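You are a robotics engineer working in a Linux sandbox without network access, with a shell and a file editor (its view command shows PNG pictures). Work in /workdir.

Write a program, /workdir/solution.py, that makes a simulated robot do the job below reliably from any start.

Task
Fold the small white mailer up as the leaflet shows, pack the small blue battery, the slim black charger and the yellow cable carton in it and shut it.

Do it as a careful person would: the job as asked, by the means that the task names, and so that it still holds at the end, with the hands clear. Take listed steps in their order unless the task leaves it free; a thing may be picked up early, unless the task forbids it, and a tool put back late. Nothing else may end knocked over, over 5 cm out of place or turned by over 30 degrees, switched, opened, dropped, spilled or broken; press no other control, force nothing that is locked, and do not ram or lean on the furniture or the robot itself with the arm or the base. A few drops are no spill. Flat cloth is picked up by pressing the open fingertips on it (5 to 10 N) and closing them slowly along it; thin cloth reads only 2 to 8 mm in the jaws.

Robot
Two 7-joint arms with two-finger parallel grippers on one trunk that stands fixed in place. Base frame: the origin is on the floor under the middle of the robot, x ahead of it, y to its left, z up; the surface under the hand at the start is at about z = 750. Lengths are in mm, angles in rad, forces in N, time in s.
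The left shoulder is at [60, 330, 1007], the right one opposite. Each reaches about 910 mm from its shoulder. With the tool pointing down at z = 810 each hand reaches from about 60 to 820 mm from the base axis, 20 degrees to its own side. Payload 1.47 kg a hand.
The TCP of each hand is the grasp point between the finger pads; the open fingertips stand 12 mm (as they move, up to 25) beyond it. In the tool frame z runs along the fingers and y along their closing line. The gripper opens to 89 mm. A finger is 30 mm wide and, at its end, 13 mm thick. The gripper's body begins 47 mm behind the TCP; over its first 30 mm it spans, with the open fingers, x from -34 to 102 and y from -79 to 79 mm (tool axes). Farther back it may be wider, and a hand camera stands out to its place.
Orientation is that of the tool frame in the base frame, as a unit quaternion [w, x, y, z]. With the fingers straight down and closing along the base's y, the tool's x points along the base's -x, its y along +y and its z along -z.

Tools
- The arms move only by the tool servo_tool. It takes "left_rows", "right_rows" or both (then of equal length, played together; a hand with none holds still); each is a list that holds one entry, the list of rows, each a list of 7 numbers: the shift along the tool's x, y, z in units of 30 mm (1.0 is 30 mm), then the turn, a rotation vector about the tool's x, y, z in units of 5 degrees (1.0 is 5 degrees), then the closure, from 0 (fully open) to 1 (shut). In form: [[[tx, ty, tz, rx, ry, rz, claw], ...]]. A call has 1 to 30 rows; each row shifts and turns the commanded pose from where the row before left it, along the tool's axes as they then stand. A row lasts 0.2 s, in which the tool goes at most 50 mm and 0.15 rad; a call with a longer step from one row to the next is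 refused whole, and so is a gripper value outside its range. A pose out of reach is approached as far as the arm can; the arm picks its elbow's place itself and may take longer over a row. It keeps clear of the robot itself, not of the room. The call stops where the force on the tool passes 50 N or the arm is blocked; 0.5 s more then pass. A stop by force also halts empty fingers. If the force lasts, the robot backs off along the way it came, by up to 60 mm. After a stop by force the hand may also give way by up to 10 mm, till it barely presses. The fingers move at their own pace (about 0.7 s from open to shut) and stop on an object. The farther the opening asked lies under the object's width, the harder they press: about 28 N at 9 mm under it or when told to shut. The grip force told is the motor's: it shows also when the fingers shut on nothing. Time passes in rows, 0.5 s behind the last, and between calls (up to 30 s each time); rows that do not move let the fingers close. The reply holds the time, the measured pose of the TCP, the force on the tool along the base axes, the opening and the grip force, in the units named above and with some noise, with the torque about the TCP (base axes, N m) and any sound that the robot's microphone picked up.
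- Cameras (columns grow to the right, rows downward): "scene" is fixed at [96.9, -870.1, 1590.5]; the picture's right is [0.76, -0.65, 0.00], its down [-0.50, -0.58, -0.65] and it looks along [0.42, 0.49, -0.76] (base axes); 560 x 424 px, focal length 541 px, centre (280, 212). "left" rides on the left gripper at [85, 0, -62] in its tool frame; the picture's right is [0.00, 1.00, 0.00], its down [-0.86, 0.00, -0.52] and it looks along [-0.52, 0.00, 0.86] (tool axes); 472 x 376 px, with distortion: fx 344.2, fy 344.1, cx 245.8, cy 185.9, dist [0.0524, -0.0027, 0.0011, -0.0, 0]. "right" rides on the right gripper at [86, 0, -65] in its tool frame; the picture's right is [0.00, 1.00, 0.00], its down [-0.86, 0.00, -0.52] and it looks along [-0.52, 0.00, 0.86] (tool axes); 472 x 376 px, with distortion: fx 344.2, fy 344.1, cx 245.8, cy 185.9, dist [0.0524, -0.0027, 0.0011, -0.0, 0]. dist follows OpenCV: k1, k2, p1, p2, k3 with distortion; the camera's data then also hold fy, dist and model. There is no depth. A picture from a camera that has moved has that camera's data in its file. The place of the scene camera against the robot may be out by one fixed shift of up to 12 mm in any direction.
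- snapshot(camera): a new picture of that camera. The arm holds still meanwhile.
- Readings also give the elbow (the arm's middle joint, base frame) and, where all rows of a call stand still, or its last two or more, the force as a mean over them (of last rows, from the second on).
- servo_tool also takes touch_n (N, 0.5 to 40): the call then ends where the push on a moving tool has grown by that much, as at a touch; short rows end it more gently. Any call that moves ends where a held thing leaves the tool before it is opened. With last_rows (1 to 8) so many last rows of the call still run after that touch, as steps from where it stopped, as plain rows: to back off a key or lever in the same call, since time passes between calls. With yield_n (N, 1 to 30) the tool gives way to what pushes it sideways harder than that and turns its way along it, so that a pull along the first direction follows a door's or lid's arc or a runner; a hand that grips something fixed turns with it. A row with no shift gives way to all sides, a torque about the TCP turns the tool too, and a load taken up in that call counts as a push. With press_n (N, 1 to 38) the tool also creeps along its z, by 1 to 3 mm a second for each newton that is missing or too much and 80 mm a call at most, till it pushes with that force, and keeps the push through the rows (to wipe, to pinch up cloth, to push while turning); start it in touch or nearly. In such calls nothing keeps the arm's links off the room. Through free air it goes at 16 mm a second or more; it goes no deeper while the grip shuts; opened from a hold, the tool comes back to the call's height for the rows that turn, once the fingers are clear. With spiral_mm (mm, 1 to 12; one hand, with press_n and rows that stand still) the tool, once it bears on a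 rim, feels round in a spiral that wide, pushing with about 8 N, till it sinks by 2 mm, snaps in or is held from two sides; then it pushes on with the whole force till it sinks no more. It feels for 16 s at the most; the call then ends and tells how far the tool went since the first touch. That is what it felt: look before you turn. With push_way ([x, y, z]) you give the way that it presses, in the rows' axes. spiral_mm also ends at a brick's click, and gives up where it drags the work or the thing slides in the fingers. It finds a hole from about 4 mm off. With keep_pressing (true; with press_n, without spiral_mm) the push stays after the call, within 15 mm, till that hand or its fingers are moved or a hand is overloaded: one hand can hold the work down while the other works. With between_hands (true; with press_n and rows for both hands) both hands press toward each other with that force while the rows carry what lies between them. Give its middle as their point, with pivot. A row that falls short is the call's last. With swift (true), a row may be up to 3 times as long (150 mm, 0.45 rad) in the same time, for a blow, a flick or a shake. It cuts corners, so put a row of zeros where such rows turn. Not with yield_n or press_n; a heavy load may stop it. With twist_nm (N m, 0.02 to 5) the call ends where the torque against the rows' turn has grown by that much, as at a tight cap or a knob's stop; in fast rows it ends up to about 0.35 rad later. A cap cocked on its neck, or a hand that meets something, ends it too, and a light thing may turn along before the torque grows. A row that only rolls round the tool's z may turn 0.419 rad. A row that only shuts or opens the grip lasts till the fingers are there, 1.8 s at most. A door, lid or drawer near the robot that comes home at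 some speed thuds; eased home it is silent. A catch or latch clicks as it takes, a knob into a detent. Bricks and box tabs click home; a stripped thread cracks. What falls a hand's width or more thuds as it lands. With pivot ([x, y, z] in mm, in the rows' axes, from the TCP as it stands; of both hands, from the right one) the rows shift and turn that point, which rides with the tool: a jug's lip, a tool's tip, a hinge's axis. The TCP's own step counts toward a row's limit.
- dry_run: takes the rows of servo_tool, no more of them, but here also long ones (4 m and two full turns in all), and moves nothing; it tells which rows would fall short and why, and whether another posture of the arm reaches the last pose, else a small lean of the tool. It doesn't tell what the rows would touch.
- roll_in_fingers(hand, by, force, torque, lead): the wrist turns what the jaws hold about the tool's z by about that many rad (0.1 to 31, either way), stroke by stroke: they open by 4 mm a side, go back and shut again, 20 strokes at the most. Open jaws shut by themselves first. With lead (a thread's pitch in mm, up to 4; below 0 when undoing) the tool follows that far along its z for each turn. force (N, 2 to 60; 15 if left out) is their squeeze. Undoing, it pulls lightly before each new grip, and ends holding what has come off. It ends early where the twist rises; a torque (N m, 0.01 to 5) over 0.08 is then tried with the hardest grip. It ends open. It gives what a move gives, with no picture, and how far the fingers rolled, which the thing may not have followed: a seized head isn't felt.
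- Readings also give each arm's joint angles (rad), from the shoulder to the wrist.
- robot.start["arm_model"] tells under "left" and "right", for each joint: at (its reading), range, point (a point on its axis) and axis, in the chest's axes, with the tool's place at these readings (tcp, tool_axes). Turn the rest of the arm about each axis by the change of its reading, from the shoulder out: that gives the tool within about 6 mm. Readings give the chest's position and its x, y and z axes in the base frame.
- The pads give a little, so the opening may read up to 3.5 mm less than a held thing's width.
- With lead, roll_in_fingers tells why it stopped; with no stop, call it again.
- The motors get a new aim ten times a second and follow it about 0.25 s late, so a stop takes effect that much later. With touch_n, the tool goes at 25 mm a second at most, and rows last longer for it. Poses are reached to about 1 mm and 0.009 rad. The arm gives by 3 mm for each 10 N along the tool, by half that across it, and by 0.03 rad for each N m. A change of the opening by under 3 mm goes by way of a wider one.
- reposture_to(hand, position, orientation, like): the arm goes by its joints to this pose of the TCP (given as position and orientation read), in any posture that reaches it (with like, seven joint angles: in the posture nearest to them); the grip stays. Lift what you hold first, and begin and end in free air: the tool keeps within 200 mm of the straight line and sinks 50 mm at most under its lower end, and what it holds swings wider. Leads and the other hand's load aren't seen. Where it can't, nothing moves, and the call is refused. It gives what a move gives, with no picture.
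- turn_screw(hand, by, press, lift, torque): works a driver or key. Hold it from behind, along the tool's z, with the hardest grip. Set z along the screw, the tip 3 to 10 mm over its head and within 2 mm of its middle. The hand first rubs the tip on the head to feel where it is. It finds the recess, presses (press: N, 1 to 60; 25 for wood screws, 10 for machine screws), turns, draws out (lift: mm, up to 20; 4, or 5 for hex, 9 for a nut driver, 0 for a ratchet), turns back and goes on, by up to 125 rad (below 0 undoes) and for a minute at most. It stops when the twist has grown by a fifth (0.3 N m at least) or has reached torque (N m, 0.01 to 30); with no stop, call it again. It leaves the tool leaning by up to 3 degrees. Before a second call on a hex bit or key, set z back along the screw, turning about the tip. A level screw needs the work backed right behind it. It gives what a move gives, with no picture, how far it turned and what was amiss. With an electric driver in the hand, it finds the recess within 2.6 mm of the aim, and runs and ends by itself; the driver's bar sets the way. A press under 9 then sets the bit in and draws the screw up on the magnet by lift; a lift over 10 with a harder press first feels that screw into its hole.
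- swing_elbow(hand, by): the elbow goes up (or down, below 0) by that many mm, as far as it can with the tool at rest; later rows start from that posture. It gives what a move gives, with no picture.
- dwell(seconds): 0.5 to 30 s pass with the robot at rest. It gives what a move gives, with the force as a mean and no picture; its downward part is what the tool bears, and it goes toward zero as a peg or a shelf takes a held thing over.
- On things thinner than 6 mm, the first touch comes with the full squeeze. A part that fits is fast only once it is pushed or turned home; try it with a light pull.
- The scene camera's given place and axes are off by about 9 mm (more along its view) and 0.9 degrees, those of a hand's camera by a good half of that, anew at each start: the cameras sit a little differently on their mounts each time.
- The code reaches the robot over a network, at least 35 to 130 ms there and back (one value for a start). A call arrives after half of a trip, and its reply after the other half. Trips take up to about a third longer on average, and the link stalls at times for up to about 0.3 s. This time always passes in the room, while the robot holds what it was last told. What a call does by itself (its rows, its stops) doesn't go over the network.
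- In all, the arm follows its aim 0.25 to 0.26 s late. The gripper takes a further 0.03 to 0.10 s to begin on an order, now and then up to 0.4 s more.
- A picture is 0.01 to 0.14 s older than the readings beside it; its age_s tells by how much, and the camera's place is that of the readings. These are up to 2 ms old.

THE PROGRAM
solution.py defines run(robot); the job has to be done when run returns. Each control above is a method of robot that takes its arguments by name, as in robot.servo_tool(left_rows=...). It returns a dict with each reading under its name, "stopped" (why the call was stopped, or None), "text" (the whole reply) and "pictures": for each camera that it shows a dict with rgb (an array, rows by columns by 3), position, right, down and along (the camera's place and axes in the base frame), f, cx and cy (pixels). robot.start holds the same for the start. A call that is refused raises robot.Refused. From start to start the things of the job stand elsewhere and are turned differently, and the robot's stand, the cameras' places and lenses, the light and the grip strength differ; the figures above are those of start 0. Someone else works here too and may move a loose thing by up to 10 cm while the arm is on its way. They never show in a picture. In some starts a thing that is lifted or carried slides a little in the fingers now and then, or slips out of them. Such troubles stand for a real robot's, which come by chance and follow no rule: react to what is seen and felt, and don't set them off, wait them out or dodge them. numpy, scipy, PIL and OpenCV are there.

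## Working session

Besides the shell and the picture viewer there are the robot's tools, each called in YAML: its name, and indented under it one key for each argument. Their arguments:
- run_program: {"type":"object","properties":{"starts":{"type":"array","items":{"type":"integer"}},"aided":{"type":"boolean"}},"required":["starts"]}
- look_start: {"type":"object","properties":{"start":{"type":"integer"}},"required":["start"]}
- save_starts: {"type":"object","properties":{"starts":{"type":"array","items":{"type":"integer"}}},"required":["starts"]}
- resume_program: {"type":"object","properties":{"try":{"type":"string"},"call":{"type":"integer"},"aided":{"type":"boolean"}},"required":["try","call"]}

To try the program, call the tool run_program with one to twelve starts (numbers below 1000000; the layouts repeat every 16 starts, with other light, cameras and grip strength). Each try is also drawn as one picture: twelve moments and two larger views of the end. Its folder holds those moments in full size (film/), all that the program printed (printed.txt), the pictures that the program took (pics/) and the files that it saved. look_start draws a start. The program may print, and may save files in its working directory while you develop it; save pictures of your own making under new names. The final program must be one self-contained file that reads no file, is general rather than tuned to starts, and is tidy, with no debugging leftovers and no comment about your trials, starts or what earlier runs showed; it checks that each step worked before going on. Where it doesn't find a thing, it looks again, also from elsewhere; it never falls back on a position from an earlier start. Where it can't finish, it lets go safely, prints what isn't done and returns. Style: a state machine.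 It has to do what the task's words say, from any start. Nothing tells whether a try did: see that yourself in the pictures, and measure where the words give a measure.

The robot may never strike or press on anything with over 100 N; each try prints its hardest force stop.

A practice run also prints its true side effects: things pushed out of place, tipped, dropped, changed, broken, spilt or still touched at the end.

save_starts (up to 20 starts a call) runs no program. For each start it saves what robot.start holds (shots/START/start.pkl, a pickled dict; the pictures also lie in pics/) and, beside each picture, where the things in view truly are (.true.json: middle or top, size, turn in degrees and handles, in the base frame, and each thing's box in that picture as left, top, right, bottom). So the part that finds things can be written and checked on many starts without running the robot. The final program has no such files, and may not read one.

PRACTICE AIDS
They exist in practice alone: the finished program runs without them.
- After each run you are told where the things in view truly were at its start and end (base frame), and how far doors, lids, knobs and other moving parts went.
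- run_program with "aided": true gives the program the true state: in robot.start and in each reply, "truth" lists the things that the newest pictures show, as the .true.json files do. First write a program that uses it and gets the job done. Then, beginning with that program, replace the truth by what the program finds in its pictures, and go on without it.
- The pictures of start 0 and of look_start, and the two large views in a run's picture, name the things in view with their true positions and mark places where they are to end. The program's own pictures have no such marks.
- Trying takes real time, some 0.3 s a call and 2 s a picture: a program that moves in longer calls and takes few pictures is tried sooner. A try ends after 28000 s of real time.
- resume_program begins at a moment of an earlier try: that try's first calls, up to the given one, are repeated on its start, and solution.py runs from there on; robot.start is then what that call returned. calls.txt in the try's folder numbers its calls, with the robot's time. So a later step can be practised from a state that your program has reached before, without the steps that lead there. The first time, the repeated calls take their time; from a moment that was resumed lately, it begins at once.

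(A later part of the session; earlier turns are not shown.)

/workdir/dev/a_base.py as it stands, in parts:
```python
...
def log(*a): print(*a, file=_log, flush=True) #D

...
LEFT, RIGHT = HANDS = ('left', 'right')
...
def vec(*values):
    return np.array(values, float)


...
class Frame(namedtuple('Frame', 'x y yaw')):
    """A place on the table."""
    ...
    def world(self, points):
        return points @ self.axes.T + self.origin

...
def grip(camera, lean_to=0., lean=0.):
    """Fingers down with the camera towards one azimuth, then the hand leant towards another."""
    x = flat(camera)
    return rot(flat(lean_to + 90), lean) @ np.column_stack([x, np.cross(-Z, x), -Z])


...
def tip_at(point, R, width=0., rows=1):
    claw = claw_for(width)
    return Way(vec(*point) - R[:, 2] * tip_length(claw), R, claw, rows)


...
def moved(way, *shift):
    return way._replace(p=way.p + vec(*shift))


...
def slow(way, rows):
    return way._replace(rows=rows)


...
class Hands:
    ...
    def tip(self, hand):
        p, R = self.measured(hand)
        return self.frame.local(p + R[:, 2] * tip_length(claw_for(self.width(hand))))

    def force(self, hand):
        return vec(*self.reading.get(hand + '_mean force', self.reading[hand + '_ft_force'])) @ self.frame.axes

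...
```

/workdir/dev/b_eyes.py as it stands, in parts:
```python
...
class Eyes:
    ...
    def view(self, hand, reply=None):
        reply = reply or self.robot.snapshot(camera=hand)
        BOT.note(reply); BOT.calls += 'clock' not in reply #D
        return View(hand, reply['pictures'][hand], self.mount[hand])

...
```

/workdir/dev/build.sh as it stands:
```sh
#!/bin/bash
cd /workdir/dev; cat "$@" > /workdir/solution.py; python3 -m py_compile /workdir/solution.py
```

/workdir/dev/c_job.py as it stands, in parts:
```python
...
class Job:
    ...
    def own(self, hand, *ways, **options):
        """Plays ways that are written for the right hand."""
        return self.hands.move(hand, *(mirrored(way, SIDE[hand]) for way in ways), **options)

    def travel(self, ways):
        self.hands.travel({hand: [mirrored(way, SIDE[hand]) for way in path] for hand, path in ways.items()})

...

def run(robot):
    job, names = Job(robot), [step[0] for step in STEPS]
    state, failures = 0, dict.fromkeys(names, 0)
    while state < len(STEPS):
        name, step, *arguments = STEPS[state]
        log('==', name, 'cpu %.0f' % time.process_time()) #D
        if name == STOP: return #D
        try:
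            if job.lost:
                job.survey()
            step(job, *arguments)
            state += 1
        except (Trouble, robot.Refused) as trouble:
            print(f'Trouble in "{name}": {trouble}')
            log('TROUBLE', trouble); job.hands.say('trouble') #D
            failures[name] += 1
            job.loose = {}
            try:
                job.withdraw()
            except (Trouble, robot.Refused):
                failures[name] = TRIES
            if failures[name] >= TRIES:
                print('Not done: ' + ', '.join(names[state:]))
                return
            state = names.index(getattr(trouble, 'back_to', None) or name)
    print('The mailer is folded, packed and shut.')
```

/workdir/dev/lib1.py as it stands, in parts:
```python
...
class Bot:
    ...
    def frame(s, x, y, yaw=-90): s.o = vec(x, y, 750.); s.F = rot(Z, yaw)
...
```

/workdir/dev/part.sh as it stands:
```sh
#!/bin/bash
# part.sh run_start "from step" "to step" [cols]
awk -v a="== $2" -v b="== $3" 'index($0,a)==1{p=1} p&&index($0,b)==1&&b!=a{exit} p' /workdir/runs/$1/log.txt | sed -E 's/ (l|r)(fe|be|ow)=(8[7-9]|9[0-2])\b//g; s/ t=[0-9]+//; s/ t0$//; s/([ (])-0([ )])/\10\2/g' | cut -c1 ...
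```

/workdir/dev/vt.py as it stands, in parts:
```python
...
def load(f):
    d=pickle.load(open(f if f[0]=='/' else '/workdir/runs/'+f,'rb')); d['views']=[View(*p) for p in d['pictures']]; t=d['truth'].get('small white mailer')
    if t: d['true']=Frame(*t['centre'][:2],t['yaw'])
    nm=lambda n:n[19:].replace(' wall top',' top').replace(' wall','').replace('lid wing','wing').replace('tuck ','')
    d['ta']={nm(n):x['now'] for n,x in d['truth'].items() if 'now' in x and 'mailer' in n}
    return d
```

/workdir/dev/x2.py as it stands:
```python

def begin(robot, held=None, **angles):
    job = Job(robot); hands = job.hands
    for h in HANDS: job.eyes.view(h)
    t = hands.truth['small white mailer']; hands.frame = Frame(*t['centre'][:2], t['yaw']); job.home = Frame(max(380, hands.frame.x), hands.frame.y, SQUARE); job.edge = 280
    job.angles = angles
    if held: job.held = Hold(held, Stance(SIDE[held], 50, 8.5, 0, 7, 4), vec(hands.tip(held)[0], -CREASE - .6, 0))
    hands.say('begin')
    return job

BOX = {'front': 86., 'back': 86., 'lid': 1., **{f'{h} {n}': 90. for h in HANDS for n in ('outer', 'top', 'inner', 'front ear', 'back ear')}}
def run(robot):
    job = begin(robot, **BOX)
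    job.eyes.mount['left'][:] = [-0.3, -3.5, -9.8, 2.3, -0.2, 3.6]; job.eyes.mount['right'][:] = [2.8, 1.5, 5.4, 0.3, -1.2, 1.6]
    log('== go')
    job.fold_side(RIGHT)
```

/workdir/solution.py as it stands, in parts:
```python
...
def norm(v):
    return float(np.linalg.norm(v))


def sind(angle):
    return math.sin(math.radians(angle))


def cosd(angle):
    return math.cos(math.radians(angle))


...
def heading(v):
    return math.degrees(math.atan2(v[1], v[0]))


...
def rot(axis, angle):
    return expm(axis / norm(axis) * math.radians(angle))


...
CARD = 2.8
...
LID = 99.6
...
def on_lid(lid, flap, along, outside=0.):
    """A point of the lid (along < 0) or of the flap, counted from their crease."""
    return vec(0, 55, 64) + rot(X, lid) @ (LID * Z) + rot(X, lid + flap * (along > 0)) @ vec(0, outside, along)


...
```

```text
truly, at the end (base frame, mm): small white mailer left wall top middle [399.0, 92.0, 815.0], turned to 86.1 degrees (shut 90.0, open 0.0); small white mailer left outer wall middle [399.0, 95.0, 783.0], turned to 89.5 degrees (shut 90.0, open 0.0); small white mailer left lid wing middle [403.0, 84.0, 789.0], turned to 89.3 degrees (shut 90.0, open 0.0); small white mailer left inner wall middle [399.0, 88.0, 784.0], turned to 93.3 degrees (shut 90.0, open 0.0); small white mailer left front ear middle [367.0, 92.0, 784.0], turned to 89.4 degrees (shut 90.0, open 0.0); small white mailer right wall top middle [398.0, -79.0, 814.0], turned to 93.1 degrees (shut 90.0, open 0.0); small white mailer lid middle [402.0, 7.0, 812.0], turned to 93.7 degrees (shut 90.0, open 0.0); small white mailer right outer wall middle [398.0, -82.0, 783.0], turned to 89.5 degrees (shut 90.0, open 0.0); small white mailer right lid wing middle [402.0,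 -70.0, 789.0], turned to 90.6 degrees (shut 90.0, open 0.0); small white mailer right inner wall middle [399.0, -75.0, 783.0], turned to 86.2 degrees (shut 90.0, open 0.0); small white mailer right front ear middle [367.0, -78.0, 784.0], turned to 89.4 degrees (shut 90.0, open 0.0); small white mailer back wall middle [451.0, 6.0, 783.0], turned to 88.9 degrees (shut 90.0, open 0.0); small white mailer tuck flap middle [351.0, 7.0, 782.0], turned to 85.5 degrees (shut 90.0, open 0.0); small white mailer front wall middle [344.0, 7.0, 783.0], turned to 84.6 degrees (shut 90.0, open 0.0); mailer leaflet middle [648.0, -570.0, 883.0], turned -91.0 degrees
truly, parts that move: small white mailer left outer wall turns from 90 (shut) to 0 (open) degrees: -0 at the start, -0 to 90.7 on the way, 89.5 at the end; small white mailer left wall top turns from 90 (shut) to 0 (open) degrees: -0 at the start, -0 to 96.8 on the way, 86.1 at the end; small white mailer left inner wall turns from 90 (shut) to 0 (open) degrees: -0 at the start, -0 to 108.1 on the way, 93.3 at the end; small white mailer left back ear turns from 90 (shut) to 0 (open) degrees: 0 at the start, -40.9 to 172 on the way, 89.4 at the end; small white mailer left front ear turns from 90 (shut) to 0 (open) degrees: -0 at the start, -30.1 to 172 on the way, 89.4 at the end; small white mailer right inner wall turns from 90 (shut) to 0 (open) degrees: -0 at the start, -0 to 108.5 on the way, 86.2 at the end; small white mailer right wall top turns from 90 (shut) to 0 (open) degrees: -0 at the start, -1.1 to 96.8 on the way, 93.1 at the end; small white mailer right outer wall turns from 90 (shut) to 0 (open) degrees: -0 at the start, -0.9 to 90.5 on the way, 89.5 at the end
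Trouble in "fold the right ears": the mailer is not where it was
Trouble in "fold the right side": the side wall was not in the fingers
The mailer is folded, packed and shut.

start 58: the program ran to its end; ended at 698 s after 342 calls; force stops 0; side effects: none; picture: runs/070_start58/film.png
truly, at the start (base frame, mm): small white mailer middle [409.0, 86.0, 751.0], turned -121.0 degrees; small blue battery middle [665.0, 170.0, 759.0], turned -147.0 degrees; small white mailer inside top [412.0, 84.0, 753.0], turned -121.0 degrees; slim black charger middle [704.0, -88.0, 758.0], turned -147.0 degrees; yellow cable carton middle [539.0, -253.0, 758.0], turned 126.0 degrees; small white mailer left outer wall middle [471.0, 189.0, 751.0], turned to -0.0 degrees (shut 90.0, open 0.0); small white mailer left front ear middle [395.0, 220.0, 751.0], turned to -0.0 degrees (shut 90.0, open 0.0); small white mailer left wall top middle [489.0, 218.0, 751.0], turned to -0.0 degrees (shut 90.0, open 0.0); small white mailer left back ear middle [534.0, 136.0, 751.0], turned to 0.0 degrees (shut 90.0, open 0.0); small white mailer front wall middle [338.0, 129.0, 751.0], turned to 0.0 degrees (shut 90.0, open 0.0); small white mailer left inner wall middle [507.0, 247.0, 751.0], turned to -0.0 degrees (shut 90.0, open 0.0); small white mailer back wall middle [480.0, 43.0, 751.0], turned to -0.0 degrees (shut 90.0, open 0.0); small white mailer left lid wing middle [601.0, 86.0, 751.0], turned to 0.0 degrees (shut 90.0, open 0.0); small white mailer lid middle [549.0, 1.0, 751.0], turned to -0.0 degrees (shut 90.0, open 0.0); small white mailer right front ear middle [283.0, 36.0, 751.0], turned to -0.0 degrees (shut 90.0, open 0.0); small white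 mailer right outer wall middle [347.0, -17.0, 751.0], turned to -0.0 degrees (shut 90.0, open 0.0)
truly, at the end (base frame, mm): small white mailer left wall top middle [373.0, 157.0, 814.0], turned to 92.7 degrees (shut 90.0, open 0.0); small white mailer left outer wall middle [373.0, 161.0, 783.0], turned to 89.6 degrees (shut 90.0, open 0.0); small white mailer left lid wing middle [376.0, 149.0, 789.0], turned to 90.5 degrees (shut 90.0, open 0.0); small white mailer left inner wall middle [373.0, 154.0, 784.0], turned to 86.7 degrees (shut 90.0, open 0.0); small white mailer left front ear middle [341.0, 158.0, 784.0], turned to 89.4 degrees (shut 90.0, open 0.0); small white mailer right wall top middle [369.0, -13.0, 814.0], turned to 92.6 degrees (shut 90.0, open 0.0); small white mailer lid middle [373.0, 72.0, 812.0], turned to 92.6 degrees (shut 90.0, open 0.0); small white mailer right outer wall middle [369.0, -16.0, 783.0], turned to 89.6 degrees (shut 90.0, open 0.0); small white mailer right lid wing middle [372.0, -4.0, 789.0], turned to 91.0 degrees (shut 90.0, open 0.0); small white mailer right front ear middle [338.0, -12.0, 784.0], turned to 89.5 degrees (shut 90.0, open 0.0); small white mailer right inner wall middle [370.0, -9.0, 784.0], turned to 86.7 degrees (shut 90.0, open 0.0); small white mailer back wall middle [423.0, 71.0, 783.0], turned to 90.0 degrees (shut 90.0, open 0.0); small white mailer tuck flap middle [323.0, 73.0, 782.0], turned to 86.7 degrees (shut 90.0, open 0.0); small white mailer front wall middle [317.0, 73.0, 783.0], turned to 84.4 degrees (shut 90.0, open 0.0)
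truly, parts that move: small white mailer left outer wall turns from 90 (shut) to 0 (open) degrees: -0 at the start, -0 to 90.7 on the way, 89.6 at the end; small white mailer left front ear turns from 90 (shut) to 0 (open) degrees: -0 at the start, -29.5 to 172 on the way, 89.4 at the end; small white mailer left wall top turns from 90 (shut) to 0 (open) degrees: -0 at the start, -0 to 96.2 on the way, 92.7 at the end; small white mailer left back ear turns from 90 (shut) to 0 (open) degrees: 0 at the start, -41.8 to 172 on the way, 89.4 at the end; small white mailer front wall turns from 90 (shut) to 0 (open) degrees: 0 at the start, 0 to 148 on the way, 84.4 at the end; small white mailer left inner wall turns from 90 (shut) to 0 (open) degrees: -0 at the start, -0 to 101.6 on the way, 86.7 at the end; small white mailer back wall turns from 90 (shut) to 0 (open) degrees: -0 at the start, -0 to 153.1 on the way, 90 at the end; small white mailer left lid wing turns from 90 (shut) to 0 (open) degrees: 0 at the start, 0 to 172 on the way, 90.5 at the end
Trouble in "pack the cable carton": there was nothing under the fingers
The mailer is folded, packed and shut.

start 60: the program ran to its end; ended at 703 s after 342 calls; force stops 0; side effects: none; picture: runs/070_start60/film.png
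truly, at the start (base frame, mm): small white mailer middle [432.0, 64.0, 751.0], turned -77.0 degrees; small blue battery middle [669.0, 242.0, 759.0], turned 46.0 degrees; small white mailer inside top [436.0, 65.0, 753.0], turned -77.0 degrees; slim black charger middle [610.0, -81.0, 758.0], turned 92.0 degrees; yellow cable carton middle [590.0, -194.0, 758.0], turned -111.0 degrees; small white mailer left outer wall middle [405.0, 181.0, 751.0], turned to -0.0 degrees (shut 90.0, open 0.0); small white mailer left wall top middle [398.0, 215.0, 751.0], turned to -0.0 degrees (shut 90.0, open 0.0); small white mailer left back ear middle [488.0, 187.0, 751.0], turned to 0.0 degrees (shut 90.0, open 0.0); small white mailer left inner wall middle [390.0, 248.0, 751.0], turned to -0.0 degrees (shut 90.0, open 0.0); small white mailer left front ear middle [329.0, 151.0, 751.0], turned to -0.0 degrees (shut 90.0, open 0.0); small white mailer back wall middle [513.0, 82.0, 751.0], turned to -0.0 degrees (shut 90.0, open 0.0); small white mailer left lid wing middle [570.0, 198.0, 751.0], turned to 0.0 degrees (shut 90.0, open 0.0); small white mailer front wall middle [351.0, 45.0, 751.0], turned to 0.0 degrees (shut 90.0, open 0.0); small white mailer lid middle [592.0, 100.0, 751.0], turned to -0.0 degrees (shut 90.0, open 0.0); small white mailer right inner wall middle [474.0, -120.0, 751.0], turned to -0.0 degrees (shut 90.0, open 0.0); small white mailer right wall top middle [466.0, -87.0, 751.0], turned to -0.0 degrees (shut 90.0, open 0.0)
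truly, at the end (base frame, mm): small white mailer left wall top middle [400.0, 119.0, 814.0], turned to 90.7 degrees (shut 90.0, open 0.0); small white mailer left outer wall middle [400.0, 122.0, 783.0], turned to 89.6 degrees (shut 90.0, open 0.0); small white mailer left lid wing middle [403.0, 111.0, 789.0], turned to 89.9 degrees (shut 90.0, open 0.0); small white mailer left inner wall middle [400.0, 115.0, 784.0], turned to 88.6 degrees (shut 90.0, open 0.0); small white mailer left front ear middle [368.0, 119.0, 783.0], turned to 89.4 degrees (shut 90.0, open 0.0); small white mailer right wall top middle [400.0, -51.0, 814.0], turned to 93.8 degrees (shut 90.0, open 0.0); small white mailer lid middle [401.0, 34.0, 812.0], turned to 92.5 degrees (shut 90.0, open 0.0); small white mailer right outer wall middle [400.0, -55.0, 783.0], turned to 89.6 degrees (shut 90.0, open 0.0); small white mailer right lid wing middle [402.0, -43.0, 789.0], turned to 90.5 degrees (shut 90.0, open 0.0); small white mailer right inner wall middle [400.0, -48.0, 783.0], turned to 85.5 degrees (shut 90.0, open 0.0); small white mailer right front ear middle [368.0, -51.0, 783.0], turned to 89.4 degrees (shut 90.0, open 0.0); small white mailer back wall middle [451.0, 34.0, 783.0], turned to 90.1 degrees (shut 90.0, open 0.0); small white mailer tuck flap middle [352.0, 34.0, 782.0], turned to 86.8 degrees (shut 90.0, open 0.0); small white mailer front wall middle [346.0, 34.0, 783.0], turned to 84.8 degrees (shut 90.0, open 0.0); red switch of the socket block middle [480.0, 505.0, 778.0], turned to -12.0 degrees (shut -12.0, open 12.0); mailer leaflet middle [653.0, -492.0, 883.0], turned -98.0 degrees
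truly, parts that move: small white mailer left outer wall turns from 90 (shut) to 0 (open) degrees: -0 at the start, -0 to 90.7 on the way, 89.6 at the end; small white mailer left wall top turns from 90 (shut) to 0 (open) degrees: -0 at the start, -0 to 96.3 on the way, 90.7 at the end; small white mailer left back ear turns from 90 (shut) to 0 (open) degrees: 0 at the start, -43.9 to 172 on the way, 89.4 at the end; small white mailer left inner wall turns from 90 (shut) to 0 (open) degrees: -0 at the start, -0 to 101.6 on the way, 88.6 at the end; small white mailer left front ear turns from 90 (shut) to 0 (open) degrees: -0 at the start, -30.3 to 172 on the way, 89.4 at the end; small white mailer back wall turns from 90 (shut) to 0 (open) degrees: -0 at the start, -0 to 153.6 on the way, 90.1 at the end; small white mailer left lid wing turns from 90 (shut) to 0 (open) degrees: 0 at the start, 0 to 172 on the way, 89.9 at the end; small white mailer front wall turns from 90 (shut) to 0 (open) degrees: 0 at the start, 0 to 148 on the way, 84.8 at the end
The mailer is folded, packed and shut.
```

```bash
cd /workdir; cp solution.py dev/sol070.py; dev/part.sh 070_start62 "fold the front" zzz 170 | grep -v "^\[[0-9]*\] \(push\|up\) " | head -60
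```

```text
== fold the front wall cpu 20
plan Plan(worker='left', side=-1, azimuth=150, lift=(90, 18, 0), pinch=180) [64. 91. 93. 71. 57. 15.]
   [12] look share 0.88 moved (0.0 1.4 0.0) at [482.0, -29.0, 297.0] {} err (0.6 1.8 -0.3)
[17] held l(-53 -43 177)F(1 0 -0) r(-3 17 8)F(-1 0 29)  M(-1 -2 1) y0
   [18] look share 0.89 moved (0.3 0.0 0.0) at [482.0, -29.0, 297.0] {} err (0.9 1.8 -0.3)
[31] behind l(-24 -134 8)F(0 0 -0) r(-3 17 8)F(1 7 30) fw=22 M(0 -1 1) y-1
[32] over l(-50 -32 41)F(-1 -3 1) r(-3 17 8)F(0 7 31) fw=129 M(0 -1 1) y-1
[33] down l(-48 -31 36)F(-4 -5 13) r(-3 17 8)F(0 8 29) fw=134 M(0 -1 1) y-1
[34] down l(-48 -31 34)F(-8 -5 21) r(-3 17 8)F(0 9 30) fw=135 M(0 -1 1) y-1
[36] rest l(-40 -99 77)F(0 0 1) r(16 33 83)F(0 0 0) fw=73 M(-1 -2 2) y-1
== break the back crease cpu 26
plan Plan(worker='left', side=-1, azimuth=150, lift=(90, 18, 0), pinch=180) [63. 92. 93. 71. 57. 14.]
   [39] look share 0.93 moved (1.7 -0.5 -0.1) at [482.0, -31.0, 297.0] {'front': 76} err (2.6 1.3 0.6)
[42] pinched l(-50 -51 8)F(0 -0 3)w2.8 fw=90 M(-3 0 2) y0
[48] reverse l(-49 -10 91)F(-3 -1 -3)w2.8 r(33 77 9)F(0 -2 26) bw=53 fw=36 row=2 M(-3 21 43) y0 t54
[50] let go l(-51 -50 8)F(0 0 0)w2.7 r(69 89 140)F(0 -0 -1) bw=20 fw=89 M(-4 2 2) y0
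== carry the blank cpu 30
[52] lifted l(-50 -53 54)F(0 -1 -1)w2.7 bw=19 fw=52 M(-3 -3 29) y0 t21
[55] carried l(-50 -51 8)F(0 0 -1)w2.7 bw=20 fw=89 M(-2 1 2) y0
[56] released l(-51 -59 102)F(0 0 -1)w42.0 bw=19 fw=73 M(-2 6 19) y0 t19
== fold the back wall cpu 30
   [60] look share 0.98 moved (-2.6 2.9 -0.1) at [354.0, -43.0, 270.0] {'front': 75, 'back': 18, 'lid': 0, 'tipped': 18} err (-0.4 -3.1 -0.1)
   [66] look share 0.94 moved (-0.5 -0.5 0.1) at [353.0, -42.0, 270.0] {'front': 75, 'back': 19, 'lid': -2, 'tipped': 0} err (-0.9 0.4 -0.0)
[68] behind l(9 289 59)F(0 -1 -1) r(157 0 8)F(0 0 27) bw=18 fw=73 M(1 0 2) y0
[69] 118 l(10 -22 166)F(-1 2 1) r(157 0 8)F(0 -2 29) bw=112 fw=73 l=9 tf=3 M(1 -4 2) y1
[70] 132 l(9 33 44)F(0 2 1) r(157 0 8)F(0 -2 29) bw=127 fw=73 M(1 -4 1) y1
[71] down l(9 26 38)F(-2 5 2) r(157 -1 8)F(-1 -1 29) bw=136 fw=73 M(1 -4 1) y1
[72] down l(10 24 36)F(-4 5 8) r(157 -1 8)F(0 -1 28) bw=140 fw=73 lbe=-6 rbe=-6 M(1 -4 1) y1
[73] down l(10 22 34)F(-4 5 14) r(157 0 8)F(0 -1 28) bw=143 fw=73 lbe=-12 rbe=-12 M(1 -4 1) y1
[74] down l(10 21 31)F(-6 4 16) r(157 0 8)F(1 -2 28) bw=146 fw=73 lbe=-19 rbe=-19 M(1 -4 1) y1
[75] down l(11 20 29)F(-5 3 20) r(157 0 8)F(0 -1 28) bw=148 fw=73 lbe=-26 rbe=-26 M(1 -4 1) y1
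[76] down l(11 19 28)F(-7 3 24) r(157 0 8)F(0 -1 28) bw=150 fw=73 lbe=-32 rbe=-32 M(1 -4 1) y1
[77] down l(12 19 25)F(-7 3 25) r(157 0 8)F(2 -1 27) bw=153 fw=71 lbe=-41 rbe=-41 M(1 -4 1) y1
[78] down l(12 18 22)F(-7 1 27) r(157 -1 8)F(1 -1 28) bw=157 fw=63 lbe=-56 l=-2 rbe=-56 M(1 -4 1) y1
[79] 118 l(10 -21 170)F(0 -0 0) r(157 0 8)F(0 -1 29) bw=116 fw=59 rbe=-28 M(1 -4 1) y1
[81] rest l(-99 70 249)F(-1 0 -1) r(197 -1 121)F(0 -0 -1) bw=90 lbe=-28 rbe=-28 M(1 -4 2) y1
== fold the right ears cpu 33
   [89] look share 0.73 moved (1.7 -3.6 0.5) at [350.0, -44.0, 271.0] {'front': 65, 'back': 88, 'lid': 6, 'tipped': 0} err (0.8 0.8 -0.5)
[92] pinched l(-40 -54 32)F(-1 -3 8)w11.6 bw=87 fw=49 lbe=-28 M(3 39 10) y0 t9
TROUBLE the front wall is not in the fingers
[92] trouble l(-40 -54 32)F(-1 -3 8)w11.6 r(181 -36 190)F(0 0 0) bw=87 fw=49 lbe=-28 M(3 39 10) y0 t9
[93] released l(-39 -62 98)F(0 0 0)w42.1 bw=86 fw=57 lbe=-28 M(0 33 1) y2
== fold the right ears cpu 35
   [105] look share 0.67 moved (-9.7 34.6 2.7) at [384.0, -34.0, 273.0] {'front': 60, 'back': 87, 'lid': 9, 'tipped': 0} err (-9.2 1.5 0.2)
TROUBLE the mailer is not where it was
[105] trouble l(-183 -38 190)F(0 -0 1) r(184 -38 191)F(0 -0 0) lbe=-28 M(0 33 1) y2
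== fold the right ears cpu 36
   [117] look share 0.86 moved (0.0 0.0 0.0) at [384.0, -44.0, 273.0] {'front': 60, 'back': 86, 'lid': 3, 'tipped': 0} err (0.6 0.5 0.1)
edge 280.0 {'left': [1.0, -0.9, 4.2, 1.3, -2.4, -3.1], 'right': [-6.3, -2.3, 15.3, 0.6, -0.1, -0.7]}
   [126] look share 0.80 moved (0.8 1.1 -0.2) at [385.0, -44.0, 273.0] {'front': 60, 'back': 85, 'lid': 5, 'tipped': 0} err (1.4 1.6 -0.1)
[129] pinched l(-40 -54 31)F(0 0 1) bw=84 fw=53 lbe=-28 M(-1 7 1) y0
TROUBLE the front wall is not in the fingers
[129] trouble l(-40 -54 31)F(0 0 1) r(182 -38 189)F(0 0 0) bw=84 fw=53 lbe=-28 M(-1 7 1) y0
[130] released l(-40 -63 99)F(0 -1 0)w41.9 bw=83 fw=57 lbe=-28 M(-8 -19 1) y6
== fold the right ears cpu 45
   [142] look share 0.37 moved (-6.1 0.8 -1.2) at [385.0, -38.0, 272.0] {'front': 62, 'back': 91, 'lid': 2, 'tipped': 0} err (4.3 19.7 -7.4)
TROUBLE the mailer is not where it was
[142] trouble l(-183 -38 190)F(-1 0 0) r(183 -38 188)F(-1 0 -0) lbe=-28 M(-8 -19 1) y6
== fold the right ears cpu 47
   [154] look share 0.89 moved (0.0 0.0 0.0) at [365.0, -37.0, 279.0] {'front': 59, 'back': 83, 'lid': 2, 'tipped': 0} err (0.2 0.2 0.2)
```

```bash
cd /workdir && dev/part.sh 070_start59 "fold the left wing" zzz 200 | sed -E 's/ (liw|riw|lwt|rwt)=[0-9]+//g' | head -36; for r in runs/070_start*; do grep -B1 "^\[[0-9]*\] 118" $r/log.txt | grep " down " | tail -1 | sed -E 's/t=[0-9]+ //; s/ r\(.*\) bw/ bw/; s/ lbe.*//' ; done
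```

```text
== fold the left wing cpu 73
   [289] look share 0.93 moved (-2.7 1.0 -0.2) at [449.0, 9.0, -90.0] {'front': 86, 'back': 87, 'lid': 2, 'tipped': 0} err (-2.1 0.9 -0.0)
[292] pinched r(40 -54 31)F(0 -1 1)w2.8 bw=86 fw=85 M(2 0 2) y0
[295] held l(-182 -38 190)F(0 0 -1) r(40 -54 31)F(-2 0 12)w2.8 bw=86 fw=84 M(2 1 2) y0
   [296] look share 0.90 moved (4.0 0.6 -0.2) at [450.0, 5.0, -90.0] {'front': 87, 'back': 87, 'lid': 2, 'tipped': 0} err (1.8 -0.1 -0.2)
[298] round 3.6 l(-43 53 100)F(-3 -4 1) r(38 -53 31)F(0 0 12)w3.3 fw=84 llw=172 l=-6 M(1 2 1) y-1
[299] rest l(-137 16 98)F(0 0 0) r(38 -53 31)F(0 0 14)w3.3 fw=84 llw=90 M(1 2 1) y-1
[299] wing l(-137 16 98)F(0 0 0) r(38 -53 31)F(0 0 14)w3.3 fw=84 llw=90 M(1 2 1) y-1
   stands out left wing 1034 44.0 946.0
== fold the right wing cpu 76
[302] released r(41 -61 100)F(1 1 -1)w41.9 bw=83 fw=84 M(2 1 1) y0
   [308] look share 0.90 moved (3.7 0.7 0.3) at [451.0, 3.0, -90.0] {'front': 88, 'back': 85, 'lid': -3, 'tipped': 0} err (1.2 -0.1 0.2)
[311] pinched l(-40 -56 29)F(0 0 0)w2.8 bw=83 fw=85 llw=90 M(-1 -2 2) y-0
[314] held l(-40 -54 29)F(0 1 13)w2.8 r(183 -38 190)F(0 -1 0) bw=83 fw=84 llw=90 M(-1 0 1) y-0
   [315] look share 0.94 moved (-4.3 1.6 0.2) at [451.0, 7.0, -90.0] {'front': 84, 'back': 84, 'lid': 0, 'tipped': 0} err (-3.0 1.8 0.5)
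[317] round 3.3 l(-38 -54 29)F(0 1 13)w3.2 r(42 53 101)F(2 -3 0) fw=84 l=-6 rlw=172 M(-1 2 1) y1
[318] rest l(-38 -54 29)F(0 0 13)w3.2 r(137 17 100)F(0 -1 0) fw=84 rlw=90 M(-1 1 1) y1
[318] wing l(-38 -54 29)F(0 0 13)w3.2 r(137 17 100)F(0 -1 0) fw=84 rlw=90 M(-1 1 1) y1
   stands out right wing 866 108.0 739.0
== fold the flap cpu 78
[323] held l(-38 -54 29)F(0 -0 12)w3.2 r(183 -38 190)F(0 1 0) bw=83 fw=84 llw=90 M(1 1 1) y1
   [324] look share 0.94 moved (-1.7 1.5 0.5) at [451.0, 8.0, -89.0] {'front': 85, 'back': 84, 'lid': -1, 'tipped': 0} err (-2.6 1.0 -0.3)
[328] leaning l(-38 -54 29)F(0 0 12)w3.2 r(84 0 80)F(-2 1 22) fw=84 rlw=90 M(1 1 1) y1
[329] released l(-41 -62 100)F(0 0 0)w41.9 fw=84 llw=90 rlw=90 M(1 1 1) y1
[332] pinched l(-46 55 197)F(1 1 1)w3.0 r(84 0 80)F(-1 1 23) bw=84 fw=84 llw=90 l=7 rlw=90 M(1 1 1) y1
[333] flap l(-46 23 163)F(-1 -2 3)w3.0 r(84 0 80)F(-1 1 22) fw=84 llw=90 l=7 rlw=90 tf=90 M(1 1 1) y-0
[334] let go l(-111 30 185)F(0 0 -0)w24.0 r(84 0 80)F(1 -1 24) bw=84 fw=84 llw=90 rlw=90 M(1 1 1) y-0
== shut the lid cpu 80
[335] above l(-6 54 191)F(-1 0 0)w55.9 r(84 0 80)F(0 -0 23) bw=84 fw=84 llw=90 rlw=90 tf=44 M(1 1 1) y-0
[336] under l(6 10 137)F(-3 3 13)w62.2 r(84 -1 80)F(0 -1 24) fw=84 llw=90 l=7 rlw=90 tf=82 M(1 1 1) y-0
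TROUBLE the fingers slid off the flap
[336] trouble l(6 10 137)F(-3 3 13)w62.2 r(84 -1 80)F(0 -1 24) fw=84 llw=90 l=7 rlw=90 tf=82 M(1 1 1) y-0
== shut the lid cpu 81
   [343] look share 0.93 moved (1.9 0.4 0.4) at [450.0, 4.0, -89.0] {'front': 88, 'back': 92, 'lid': 1, 'tipped': 0} err (1.0 -0.1 -0.4)
[346] pinched l(-41 -55 28)F(0 -0 0)w3.0 bw=91 fw=85 llw=90 M(-1 -1 2) y-1
[349] held l(-41 -54 28)F(-1 1 13)w3.0 r(182 -38 191)F(0 0 0) bw=91 fw=84 llw=90 M(-1 0 1) y-1
[77] down l(13 18 24)F(-8 0 30) bw=154 fw=69
[116] down l(11 19 24)F(-7 3 26) bw=154 fw=73
[79] down l(12 17 23)F(-8 -0 30) bw=155 fw=67
[86] down l(11 19 27)F(-6 -0 28) bw=151 fw=76
[80] down l(14 18 26)F(-4 0 28) bw=153 fw=74
[78] down l(11 18 27)F(-6 3 27) bw=152 fw=71
[79] down l(12 18 25)F(-4 -1 31) bw=153 fw=74
[77] down l(13 19 24)F(-6 1 28) bw=154 fw=72
[77] down l(10 18 25)F(-8 -0 28) bw=154 fw=72
[83] down l(12 17 25)F(-8 0 27) bw=155 fw=69
[78] down l(12 18 22)F(-7 1 27) bw=157 fw=63
[80] down l(13 18 24)F(-7 1 29) bw=154 fw=72
```

```bash
cd /workdir && dev/part.sh 070_start59 "shut the lid" zzz 200 | sed -E 's/ (liw|riw|lwt|rwt)=[0-9]+//g; s/ r\([^)]*\)F\([^)]*\)//' | grep "above\|under\|look" | tail -12; for r in 48 55 63 61 50 51 52 53 58 60; do dev/part.sh 070_start$r "fold the flap" zzz 200 | sed -E 's/ (liw|riw|lwt|rwt|llw|rlw|fw)=[0-9]+//g; s/ r\([^)]*\)F\([^)]*\)//' | grep "above\|under" | tr '\n' ' ' | sed -E 's/\[[0-9]+\]//g; s/above l\([^)]*\)F\([^)]*\)w[0-9.]+//'; echo; done
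```

```text
   [370] look share 0.94 moved (1.2 0.1 0.1) at [449.0, 4.0, -89.0] {'front': 87, 'back': 92, 'lid': 0, 'tipped': 0} err (1.0 0.6 -0.3)
   [377] look share 0.98 moved (-3.1 0.6 0.1) at [449.0, 7.0, -89.0] {'front': 86, 'back': 91, 'lid': 2, 'tipped': 0} err (-3.0 1.0 -0.2)
[386] above l(-4 55 189)F(0 0 0)w56.1 bw=85 fw=85 llw=71 rlw=90 tf=34 M(1 0 1) y-1
[387] under l(7 9 139)F(-4 1 17)w61.4 bw=91 fw=85 llw=71 l=7 rlw=90 tf=74 M(1 0 1) y-1
   [397] look share 0.96 moved (2.1 -0.4 -0.0) at [448.0, 3.0, -89.0] {'front': 87, 'back': 92, 'lid': 1, 'tipped': 0} err (1.0 -0.1 -0.3)
   [404] look share 0.98 moved (-3.6 1.0 0.2) at [449.0, 7.0, -89.0] {'front': 85, 'back': 92, 'lid': 2, 'tipped': 0} err (-2.7 1.0 -0.1)
[413] above l(-3 54 192)F(-1 0 0)w55.5 bw=85 fw=85 llw=71 rlw=90 tf=34 M(1 0 1) y0
[414] under l(7 9 138)F(-2 3 17)w61.4 bw=91 fw=85 llw=71 l=7 rlw=90 tf=76 M(1 0 1) y0
   [424] look share 0.98 moved (1.9 0.3 0.2) at [448.0, 3.0, -89.0] {'front': 88, 'back': 92, 'lid': 1, 'tipped': 0} err (1.1 0.2 -0.1)
   [431] look share 0.97 moved (-4.4 0.8 0.2) at [448.0, 7.0, -89.0] {'front': 86, 'back': 92, 'lid': 1, 'tipped': 0} err (-2.1 1.4 0.1)
[440] above l(-2 56 189)F(0 0 0)w55.6 bw=85 fw=85 llw=71 rlw=90 tf=34 M(0 0 1) y0
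[441] under l(6 9 141)F(-3 2 17)w60.7 bw=91 fw=85 llw=71 l=7 rlw=90 tf=72 M(0 0 1) y0
  bw=86 tf=44 M(-1 0 1) y0  under l(5 3 123)F(-1 -1 2)w44.0 bw=91 l=26 tf=113 M(0 0 1) y0 
  bw=84 tf=44 M(1 -1 1) y0  under l(6 5 125)F(2 1 2)w44.8 bw=91 l=20 tf=114 M(1 -1 1) y0 
  bw=85 tf=44 M(2 1 1) y0  under l(5 4 122)F(1 -1 3)w44.6 bw=91 l=23 tf=114 M(2 1 1) y0 
  bw=85 tf=44 M(-2 0 1) y0  under l(5 4 125)F(-1 0 4)w44.3 bw=91 l=21 tf=113 M(-2 0 1) y0 
  bw=84 tf=44 M(2 0 1) y-1  under l(6 3 125)F(1 2 2)w45.1 bw=91 l=22 tf=113 M(2 0 1) y-1 
  bw=85 tf=44 M(-1 1 1) y0  under l(7 3 126)F(1 1 2)w45.3 bw=91 l=22 tf=112 M(-1 1 1) y0 
  bw=85 tf=44 M(1 0 1) y0  under l(5 4 125)F(3 0 2)w45.0 bw=91 l=21 tf=113 M(1 0 1) y0 
  bw=84 tf=44 M(2 0 1) y0  under l(4 2 126)F(0 0 3)w45.0 bw=91 l=23 tf=109 M(2 0 1) y0 
  bw=85 tf=44 M(1 1 1) y-0  under l(6 3 126)F(1 0 4)w44.2 bw=91 l=22 tf=111 M(1 1 1) y-0 
  bw=85 tf=44 M(0 -1 1) y-0  under l(6 4 125)F(1 3 3)w44.4 bw=91 l=21 tf=114 M(0 -1 1) y-0 
```

```bash
cd /workdir && dev/part.sh 070_start59 "shut the lid" zzz 200 | sed -n '1,16p' | cut -c1-170; for r in 48 55 63 61 50 51 52 53 58 60; do grep " under " runs/070_start$r/log.txt | grep -o "r([^)]*)\|\(liw\|riw\|lwt\|rwt\|llw\|rlw\)=[0-9]*" | tr '\n' ' '; echo; done; grep "left lid wing turns\|wing turns" runs/070_start59/*.txt | head -2 | cut -c1-300
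```

```text
== shut the lid cpu 80
[335] above l(-6 54 191)F(-1 0 0)w55.9 r(84 0 80)F(0 -0 23) bw=84 fw=84 llw=90 riw=88 rlw=90 rwt=92 tf=44 M(1 1 1) y-0
[336] under l(6 10 137)F(-3 3 13)w62.2 r(84 -1 80)F(0 -1 24) fw=84 llw=90 lwt=88 l=7 riw=88 rlw=90 rwt=92 tf=82 M(1 1 1) y-0
TROUBLE the fingers slid off the flap
[336] trouble l(6 10 137)F(-3 3 13)w62.2 r(84 -1 80)F(0 -1 24) fw=84 llw=90 lwt=88 l=7 riw=88 rlw=90 rwt=92 tf=82 M(1 1 1) y-0
== shut the lid cpu 81
   [343] look share 0.93 moved (1.9 0.4 0.4) at [450.0, 4.0, -89.0] {'front': 88, 'back': 92, 'lid': 1, 'tipped': 0} err (1.0 -0.1 -0.4)
[346] pinched l(-41 -55 28)F(0 -0 0)w3.0 bw=91 fw=85 liw=91 llw=90 lwt=88 riw=88 M(-1 -1 2) y-1
[349] held l(-41 -54 28)F(-1 1 13)w3.0 r(182 -38 191)F(0 0 0) bw=91 fw=84 liw=91 llw=90 lwt=88 riw=88 M(-1 0 1) y-1
   [350] look share 0.98 moved (-3.3 0.8 0.2) at [449.0, 7.0, -89.0] {'front': 85, 'back': 92, 'lid': 1, 'tipped': 0} err (-2.0 0.3 0.8)
[354] leaning l(-40 -54 28)F(0 0 12)w3.0 r(83 -1 80)F(0 -1 22) fw=84 liw=92 lwt=88 riw=87 rlw=90 rwt=92 M(0 -1 1) y-1
[355] released l(-41 -62 99)F(0 -1 0)w42.2 fw=84 llw=90 lwt=88 riw=87 rlw=90 rwt=92 tf=44 M(0 -1 1) y0
[359] above l(-3 54 189)F(0 0 -1)w56.0 r(82 -1 80)F(0 -1 21) bw=84 fw=84 llw=71 riw=87 rlw=90 rwt=92 tf=34 M(0 0 1) y-1
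[360] under l(7 9 137)F(-4 2 18)w54.0 r(82 -1 80)F(1 0 21) bw=91 fw=84 llw=71 l=13 riw=87 rlw=90 rwt=92 tf=45 M(0 0 1) y-1
TROUBLE the fingers slid off the flap
[360] trouble l(7 9 137)F(-4 2 18)w54.0 r(82 -1 80)F(1 0 21) bw=91 fw=84 llw=71 l=13 riw=87 rlw=90 rwt=92 tf=45 M(0 0 1) y-1
r(82 -0 80) llw=90 lwt=85 riw=88 rlw=90 rwt=92 
r(85 -1 80) llw=90 lwt=84 riw=91 rlw=90 rwt=88 
r(84 -1 80) llw=90 lwt=91 riw=86 rlw=91 rwt=93 
r(83 -1 80) llw=90 lwt=86 riw=89 rlw=90 rwt=90 
r(84 -1 80) llw=91 lwt=89 riw=86 rlw=91 rwt=93 
r(84 0 80) llw=90 lwt=87 riw=92 rlw=90 rwt=88 
r(84 -1 80) llw=90 lwt=89 riw=87 rlw=90 rwt=92 
r(84 -0 80) llw=89 lwt=86 riw=86 rlw=91 rwt=93 
r(84 1 81) llw=90 lwt=93 riw=87 rlw=91 rwt=93 
r(82 -0 80) llw=90 lwt=91 riw=86 rlw=90 rwt=94 
```

```bash
cd /workdir && for r in 59 48 55 63 61 50 51 52 53 58 60; do dev/part.sh 070_start$r "fold the flap" "shut the" 300 | grep "pinched\|flap l" | grep -o "^\[[0-9]*\] [a-z]* \| \(bw\|l\|tf\)=[-0-9]*" | tr '\n' ' ' | sed -E 's/\[[0-9]+\]//g'; echo; done; python3 - <<'E'
import pickle,glob
for run in ('070_start59','070_start48','070_start53'):
    for f in sorted(glob.glob(f'/workdir/runs/{run}/look_*.pkl'))[-11 if '59' in run else -2:][:5]:
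        d=pickle.load(open(f,'rb')); t=d['truth']
        print(run,f[-7:-4],{''.join(w[0] for w in k[19:].split()):v['now'] for k,v in t.items() if 'now' in v and 'mailer' in k and any(s in k for s in('outer','top','wing','inner'))})
E
```

```text
 pinched   bw=84  l=7  flap   l=7  tf=90 
 pinched   bw=85  l=5  flap   l=7  tf=89 
 pinched   bw=84  l=7  flap   l=8  tf=89 
 pinched   bw=85  l=6  flap   l=6  tf=90 
 pinched   bw=85  l=6  flap   l=7  tf=90 
 pinched   bw=84  l=7  flap   l=8  tf=89 
 pinched   bw=85  l=6  flap   l=6  tf=90 
 pinched   bw=85  l=6  flap   l=7  tf=90 
 pinched   bw=84  l=7  flap   l=7  tf=89 
 pinched   bw=84  l=6  flap   l=6  tf=90 
 pinched   bw=84  l=6  flap   l=7  tf=90 
070_start59 308 {'liw': 90.3, 'lwt': 89.1, 'low': 89.5, 'rwt': 89.4, 'riw': 90.0, 'row': 89.5, 'rlw': 0.2, 'llw': 90.5}
070_start59 315 {'liw': 90.3, 'lwt': 89.1, 'low': 89.5, 'rwt': 89.4, 'riw': 90.0, 'row': 89.5, 'rlw': 0.2, 'llw': 90.4}
070_start59 324 {'liw': 91.2, 'lwt': 88.1, 'low': 89.5, 'rwt': 88.6, 'riw': 90.7, 'row': 89.5, 'rlw': 90.5, 'llw': 90.4}
070_start59 343 {'liw': 91.4, 'lwt': 87.9, 'low': 89.6, 'rwt': 91.9, 'riw': 87.5, 'row': 89.6, 'rlw': 90.5, 'llw': 90.2}
070_start59 350 {'liw': 91.4, 'lwt': 87.9, 'low': 89.6, 'rwt': 91.9, 'riw': 87.5, 'row': 89.6, 'rlw': 90.5, 'llw': 90.1}
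070_start48 306 {'low': 89.5, 'lwt': 86.0, 'liw': 93.3, 'riw': 91.0, 'rwt': 88.3, 'row': 89.5, 'rlw': 0.1, 'llw': 90.3}
070_start48 315 {'low': 89.5, 'lwt': 85.7, 'liw': 93.6, 'riw': 91.4, 'rwt': 87.9, 'row': 89.5, 'rlw': 90.3, 'llw': 90.3}
070_start53 356 {'low': 89.5, 'lwt': 87.4, 'liw': 91.9, 'riw': 90.3, 'rwt': 89.1, 'row': 89.5, 'llw': 89.6, 'rlw': 0.3}
070_start53 365 {'low': 89.5, 'lwt': 87.1, 'liw': 92.2, 'riw': 90.7, 'rwt': 88.6, 'row': 89.5, 'llw': 89.6, 'rlw': 90.7}
```

```bash
cd /workdir && cat > /tmp/lid.py <<'E'
import sys; sys.path.insert(0,'/workdir')
import os; os.chdir('/tmp')
from solution import *
def astride(lid, flap, along=35):
    front, rear = on_lid(lid, flap, along, CARD / 2), on_lid(lid, flap, -34, 3.5)
    t=max(-30., heading((rear - front)[1:])); tilt, width = rot(X, t), min(56., norm(rear - front))
    return front[1:], (front+tilt@Y*width)[1:], t, width
for a in [(-7,46),(0, 53), (7, 63), (12, 76), (16, 90), (20, 104), (30, 109),(42, 110), (52, 110), (57, 110), (61, 110), (66, 107), (70, 103, 27), (74, 97, 20), (77, 91, 15)]:
  out=''
  for lag in (0,3,6):
    f,r,t,w=astride(*a); r=r+lag*np.array([cosd(t),sind(t)])
    H=np.array([53.,64]) if a[0]>=0 else np.array([55.,64])
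    l=heading((r-H)[::-1]*[1,-1])+np.degrees(1.4/norm(r-H))
    C=H+LID*np.array([-sind(l),cosd(l)])
    d=f-C; fl=heading(d[::-1]*[1,-1])-l+np.degrees(1.4/norm(d))
    out+=' | lid %.0f flap %.0f along %.0f'%(l,fl%360,norm(d))
  print(a,'tilt %.0f w %.0f'%(t,w),out)
E
python3 /tmp/lid.py
```

```text
(-7, 46) tilt -30 w 56  | lid -21 flap 75 along 56 | lid -23 flap 77 along 59 | lid -24 flap 80 along 62
(0, 53) tilt -30 w 56  | lid -13 flap 77 along 54 | lid -15 flap 80 along 57 | lid -17 flap 82 along 60
(7, 63) tilt -30 w 56  | lid -3 flap 80 along 50 | lid -5 flap 82 along 53 | lid -7 flap 85 along 56
(12, 76) tilt -30 w 56  | lid 5 flap 86 along 45 | lid 3 flap 88 along 48 | lid 1 flap 90 along 52
(16, 90) tilt -27 w 52  | lid 12 flap 94 along 39 | lid 10 flap 96 along 43 | lid 8 flap 97 along 47
(20, 104) tilt -15 w 46  | lid 16 flap 107 along 39 | lid 14 flap 107 along 43 | lid 12 flap 108 along 47
(30, 109) tilt -3 w 44  | lid 27 flap 112 along 39 | lid 24 flap 112 along 43 | lid 22 flap 112 along 47
(42, 110) tilt 10 w 44  | lid 39 flap 113 along 39 | lid 36 flap 113 along 43 | lid 34 flap 113 along 47
(52, 110) tilt 20 w 44  | lid 49 flap 113 along 39 | lid 47 flap 113 along 43 | lid 44 flap 113 along 47
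(57, 110) tilt 25 w 44  | lid 54 flap 113 along 39 | lid 52 flap 113 along 43 | lid 49 flap 113 along 47
(61, 110) tilt 29 w 44  | lid 58 flap 113 along 39 | lid 56 flap 113 along 43 | lid 53 flap 114 along 47
(66, 107) tilt 32 w 45  | lid 63 flap 110 along 39 | lid 61 flap 111 along 43 | lid 59 flap 111 along 47
(70, 103, 27) tilt 26 w 42  | lid 67 flap 107 along 31 | lid 65 flap 107 along 34 | lid 63 flap 108 along 38
(74, 97, 20) tilt 20 w 40  | lid 72 flap 103 along 24 | lid 70 flap 103 along 27 | lid 68 flap 103 along 30
(77, 91, 15) tilt 15 w 40  | lid 75 flap 99 along 19 | lid 73 flap 99 along 21 | lid 72 flap 100 along 24
```

```bash
cd /workdir && python3 - <<'E'
s=open('/workdir/dev/x2.py').read()
s=s[:s.index('def run(')]
s+='''def astride(lid, flap, along=35, most=56., steep=-30.):
    front, rear = on_lid(lid, flap, along, CARD / 2), on_lid(lid, flap, -34, 3.5)
    tilt, width = rot(X, max(steep, heading((rear - front)[1:]))), min(most, norm(rear - front))
    return tip_at(front + tilt @ Y * width / 2 - 6 * X, tilt @ grip(180), width, 2)

def run(robot):
    job = begin(robot, **{**BOX, 'left wing': 90., 'right wing': 90., 'flap': 45.}); hands = job.hands
    hands.frame = Frame(*hands.frame.world(vec(-1, -1, 0))[:2], hands.frame.yaw)
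    log('== go')
    def state(tag):
        job.eyes.view(RIGHT); t = hands.truth
        a = [t.get('small white mailer ' + n, {}).get('now') for n in ('back wall', 'lid', 'tuck flap')]
        log(tag, np.round(hands.tip(LEFT)), np.round(hands.force(LEFT)), 'w', hands.width(LEFT), a, [x['now'] for x in hands.reading.get('truth', []) if x['name'][19:] in ('back wall', 'lid', 'tuck flap')])
    first = slow(astride(-7, 46), 1)
    job.travel({LEFT: [moved(first, 130, 0, 45), moved(first, 0, 0, 45), moved(first, 0, 0, 12)]})
    for a in ((-7, 46), (0, 53), (4, 58), (7, 63), (10, 70), (12, 76), (16, 90), (20, 104), (30, 109)):
        job.own(LEFT, astride(*a)); state(str(a))
'''
open('/workdir/dev/x2.py','w').write(s)
E
dev/build.sh a_base.py b_eyes.py c_job.py x2.py; sed -n '333,336p' runs/070_start59/calls.txt
```

```text
333 706.5 s servo_tool
334 710.0 s servo_tool
335 716.3 s servo_tool
336 719.9 s servo_tool
```

resume_program:
  try: "070_start59"
  call: 334
  aided: true

```text
start 59: the program ran to its end; ended at 745 s after 21 calls; force stops 0; side effects: spares mailer lid is still touched; spares mailer flap is still touched; spares mailer right roll is still touched; picture: runs/071_start59/film.png
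truly, at the start (base frame, mm): small white mailer middle [580.0, -80.0, 751.0], turned -83.0 degrees; small blue battery middle [708.0, 208.0, 759.0], turned 17.0 degrees; small white mailer inside top [584.0, -79.0, 753.0], turned -83.0 degrees; slim black charger middle [728.0, -272.0, 758.0], turned -133.0 degrees; yellow cable carton middle [795.0, -387.0, 758.0], turned -79.0 degrees; small white mailer left inner wall middle [555.0, 108.0, 751.0], turned to -0.0 degrees (shut 90.0, open 0.0); small white mailer left front ear middle [485.0, 17.0, 751.0], turned to -0.0 degrees (shut 90.0, open 0.0); small white mailer left wall top middle [560.0, 74.0, 751.0], turned to -0.0 degrees (shut 90.0, open 0.0); small white mailer left outer wall middle [564.0, 39.0, 751.0], turned to -0.0 degrees (shut 90.0, open 0.0); small white mailer right front ear middle [512.0, -197.0, 751.0], turned to -0.0 degrees (shut 90.0, open 0.0); red switch of the socket block middle [530.0, 355.0, 778.0], turned to -12.0 degrees (shut -12.0, open 12.0); small white mailer left back ear middle [647.0, 37.0, 751.0], turned to 0.0 degrees (shut 90.0, open 0.0); small white mailer front wall middle [498.0, -90.0, 751.0], turned to 0.0 degrees (shut 90.0, open 0.0); small white mailer right wall top middle [599.0, -233.0, 751.0], turned to -0.0 degrees (shut 90.0, open 0.0); small white mailer right inner wall middle [604.0, -267.0, 751.0], turned to -0.0 degrees (shut 90.0, open 0.0); small white mailer right outer wall middle [595.0, -199.0, 751.0], turned to -0.0 degrees (shut 90.0, open 0.0)
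truly, at the end (base frame, mm): small white mailer middle [450.0, 5.0, 751.0], turned -89.0 degrees; small blue battery middle [454.0, 10.0, 762.0], turned 91.0 degrees; small white mailer inside top [454.0, 6.0, 753.0], turned -89.0 degrees; slim black charger middle [456.0, 61.0, 761.0], turned -89.0 degrees; yellow cable carton middle [451.0, -47.0, 761.0], turned -89.0 degrees; small white mailer tuck flap middle [456.0, 6.0, 916.0], turned to 75.5 degrees (shut 90.0, open 0.0); small white mailer right wall top middle [450.0, -80.0, 814.0], turned to 91.9 degrees (shut 90.0, open 0.0); small white mailer right lid wing middle [470.0, -71.0, 860.0], turned to 90.5 degrees (shut 90.0, open 0.0); small white mailer right outer wall middle [451.0, -83.0, 783.0], turned to 89.5 degrees (shut 90.0, open 0.0); small white mailer right inner wall middle [450.0, -76.0, 784.0], turned to 87.5 degrees (shut 90.0, open 0.0); small white mailer lid middle [492.0, 6.0, 864.0], turned to 7.8 degrees (shut 90.0, open 0.0); small white mailer right front ear middle [418.0, -80.0, 784.0], turned to 89.5 degrees (shut 90.0, open 0.0); small white mailer left lid wing middle [468.0, 83.0, 860.0], turned to 90.0 degrees (shut 90.0, open 0.0); small white mailer front wall middle [395.0, 5.0, 782.0], turned to 84.0 degrees (shut 90.0, open 0.0); small white mailer back wall middle [500.0, 6.0, 783.0], turned to 91.2 degrees (shut 90.0, open 0.0); small white mailer left wall top middle [449.0, 91.0, 815.0], turned to 89.9 degrees (shut 90.0, open 0.0)
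truly, parts that move: small white mailer left inner wall turns from 90 (shut) to 0 (open) degrees: -0 at the start, -0 to 108.4 on the way, 89.1 at the end; small white mailer left front ear turns from 90 (shut) to 0 (open) degrees: -0 at the start, -32 to 172 on the way, 89.4 at the end; small white mailer left wall top turns from 90 (shut) to 0 (open) degrees: -0 at the start, -0 to 96 on the way, 89.9 at the end; small white mailer left outer wall turns from 90 (shut) to 0 (open) degrees: -0 at the start, -0 to 90.6 on the way, 89.5 at the end; small white mailer right front ear turns from 90 (shut) to 0 (open) degrees: -0 at the start, -32 to 172 on the way, 89.5 at the end; red switch of the socket block turns from -12 (shut) to 12 (open) degrees: -12 at the start, -12 to -12 on the way, -12 at the end; small white mailer left back ear turns from 90 (shut) to 0 (open) degrees: 0 at the start, -44.4 to 172 on the way, 89.4 at the end; small white mailer front wall turns from 90 (shut) to 0 (open) degrees: 0 at the start, 0 to 148.5 on the way, 84 at the end
```

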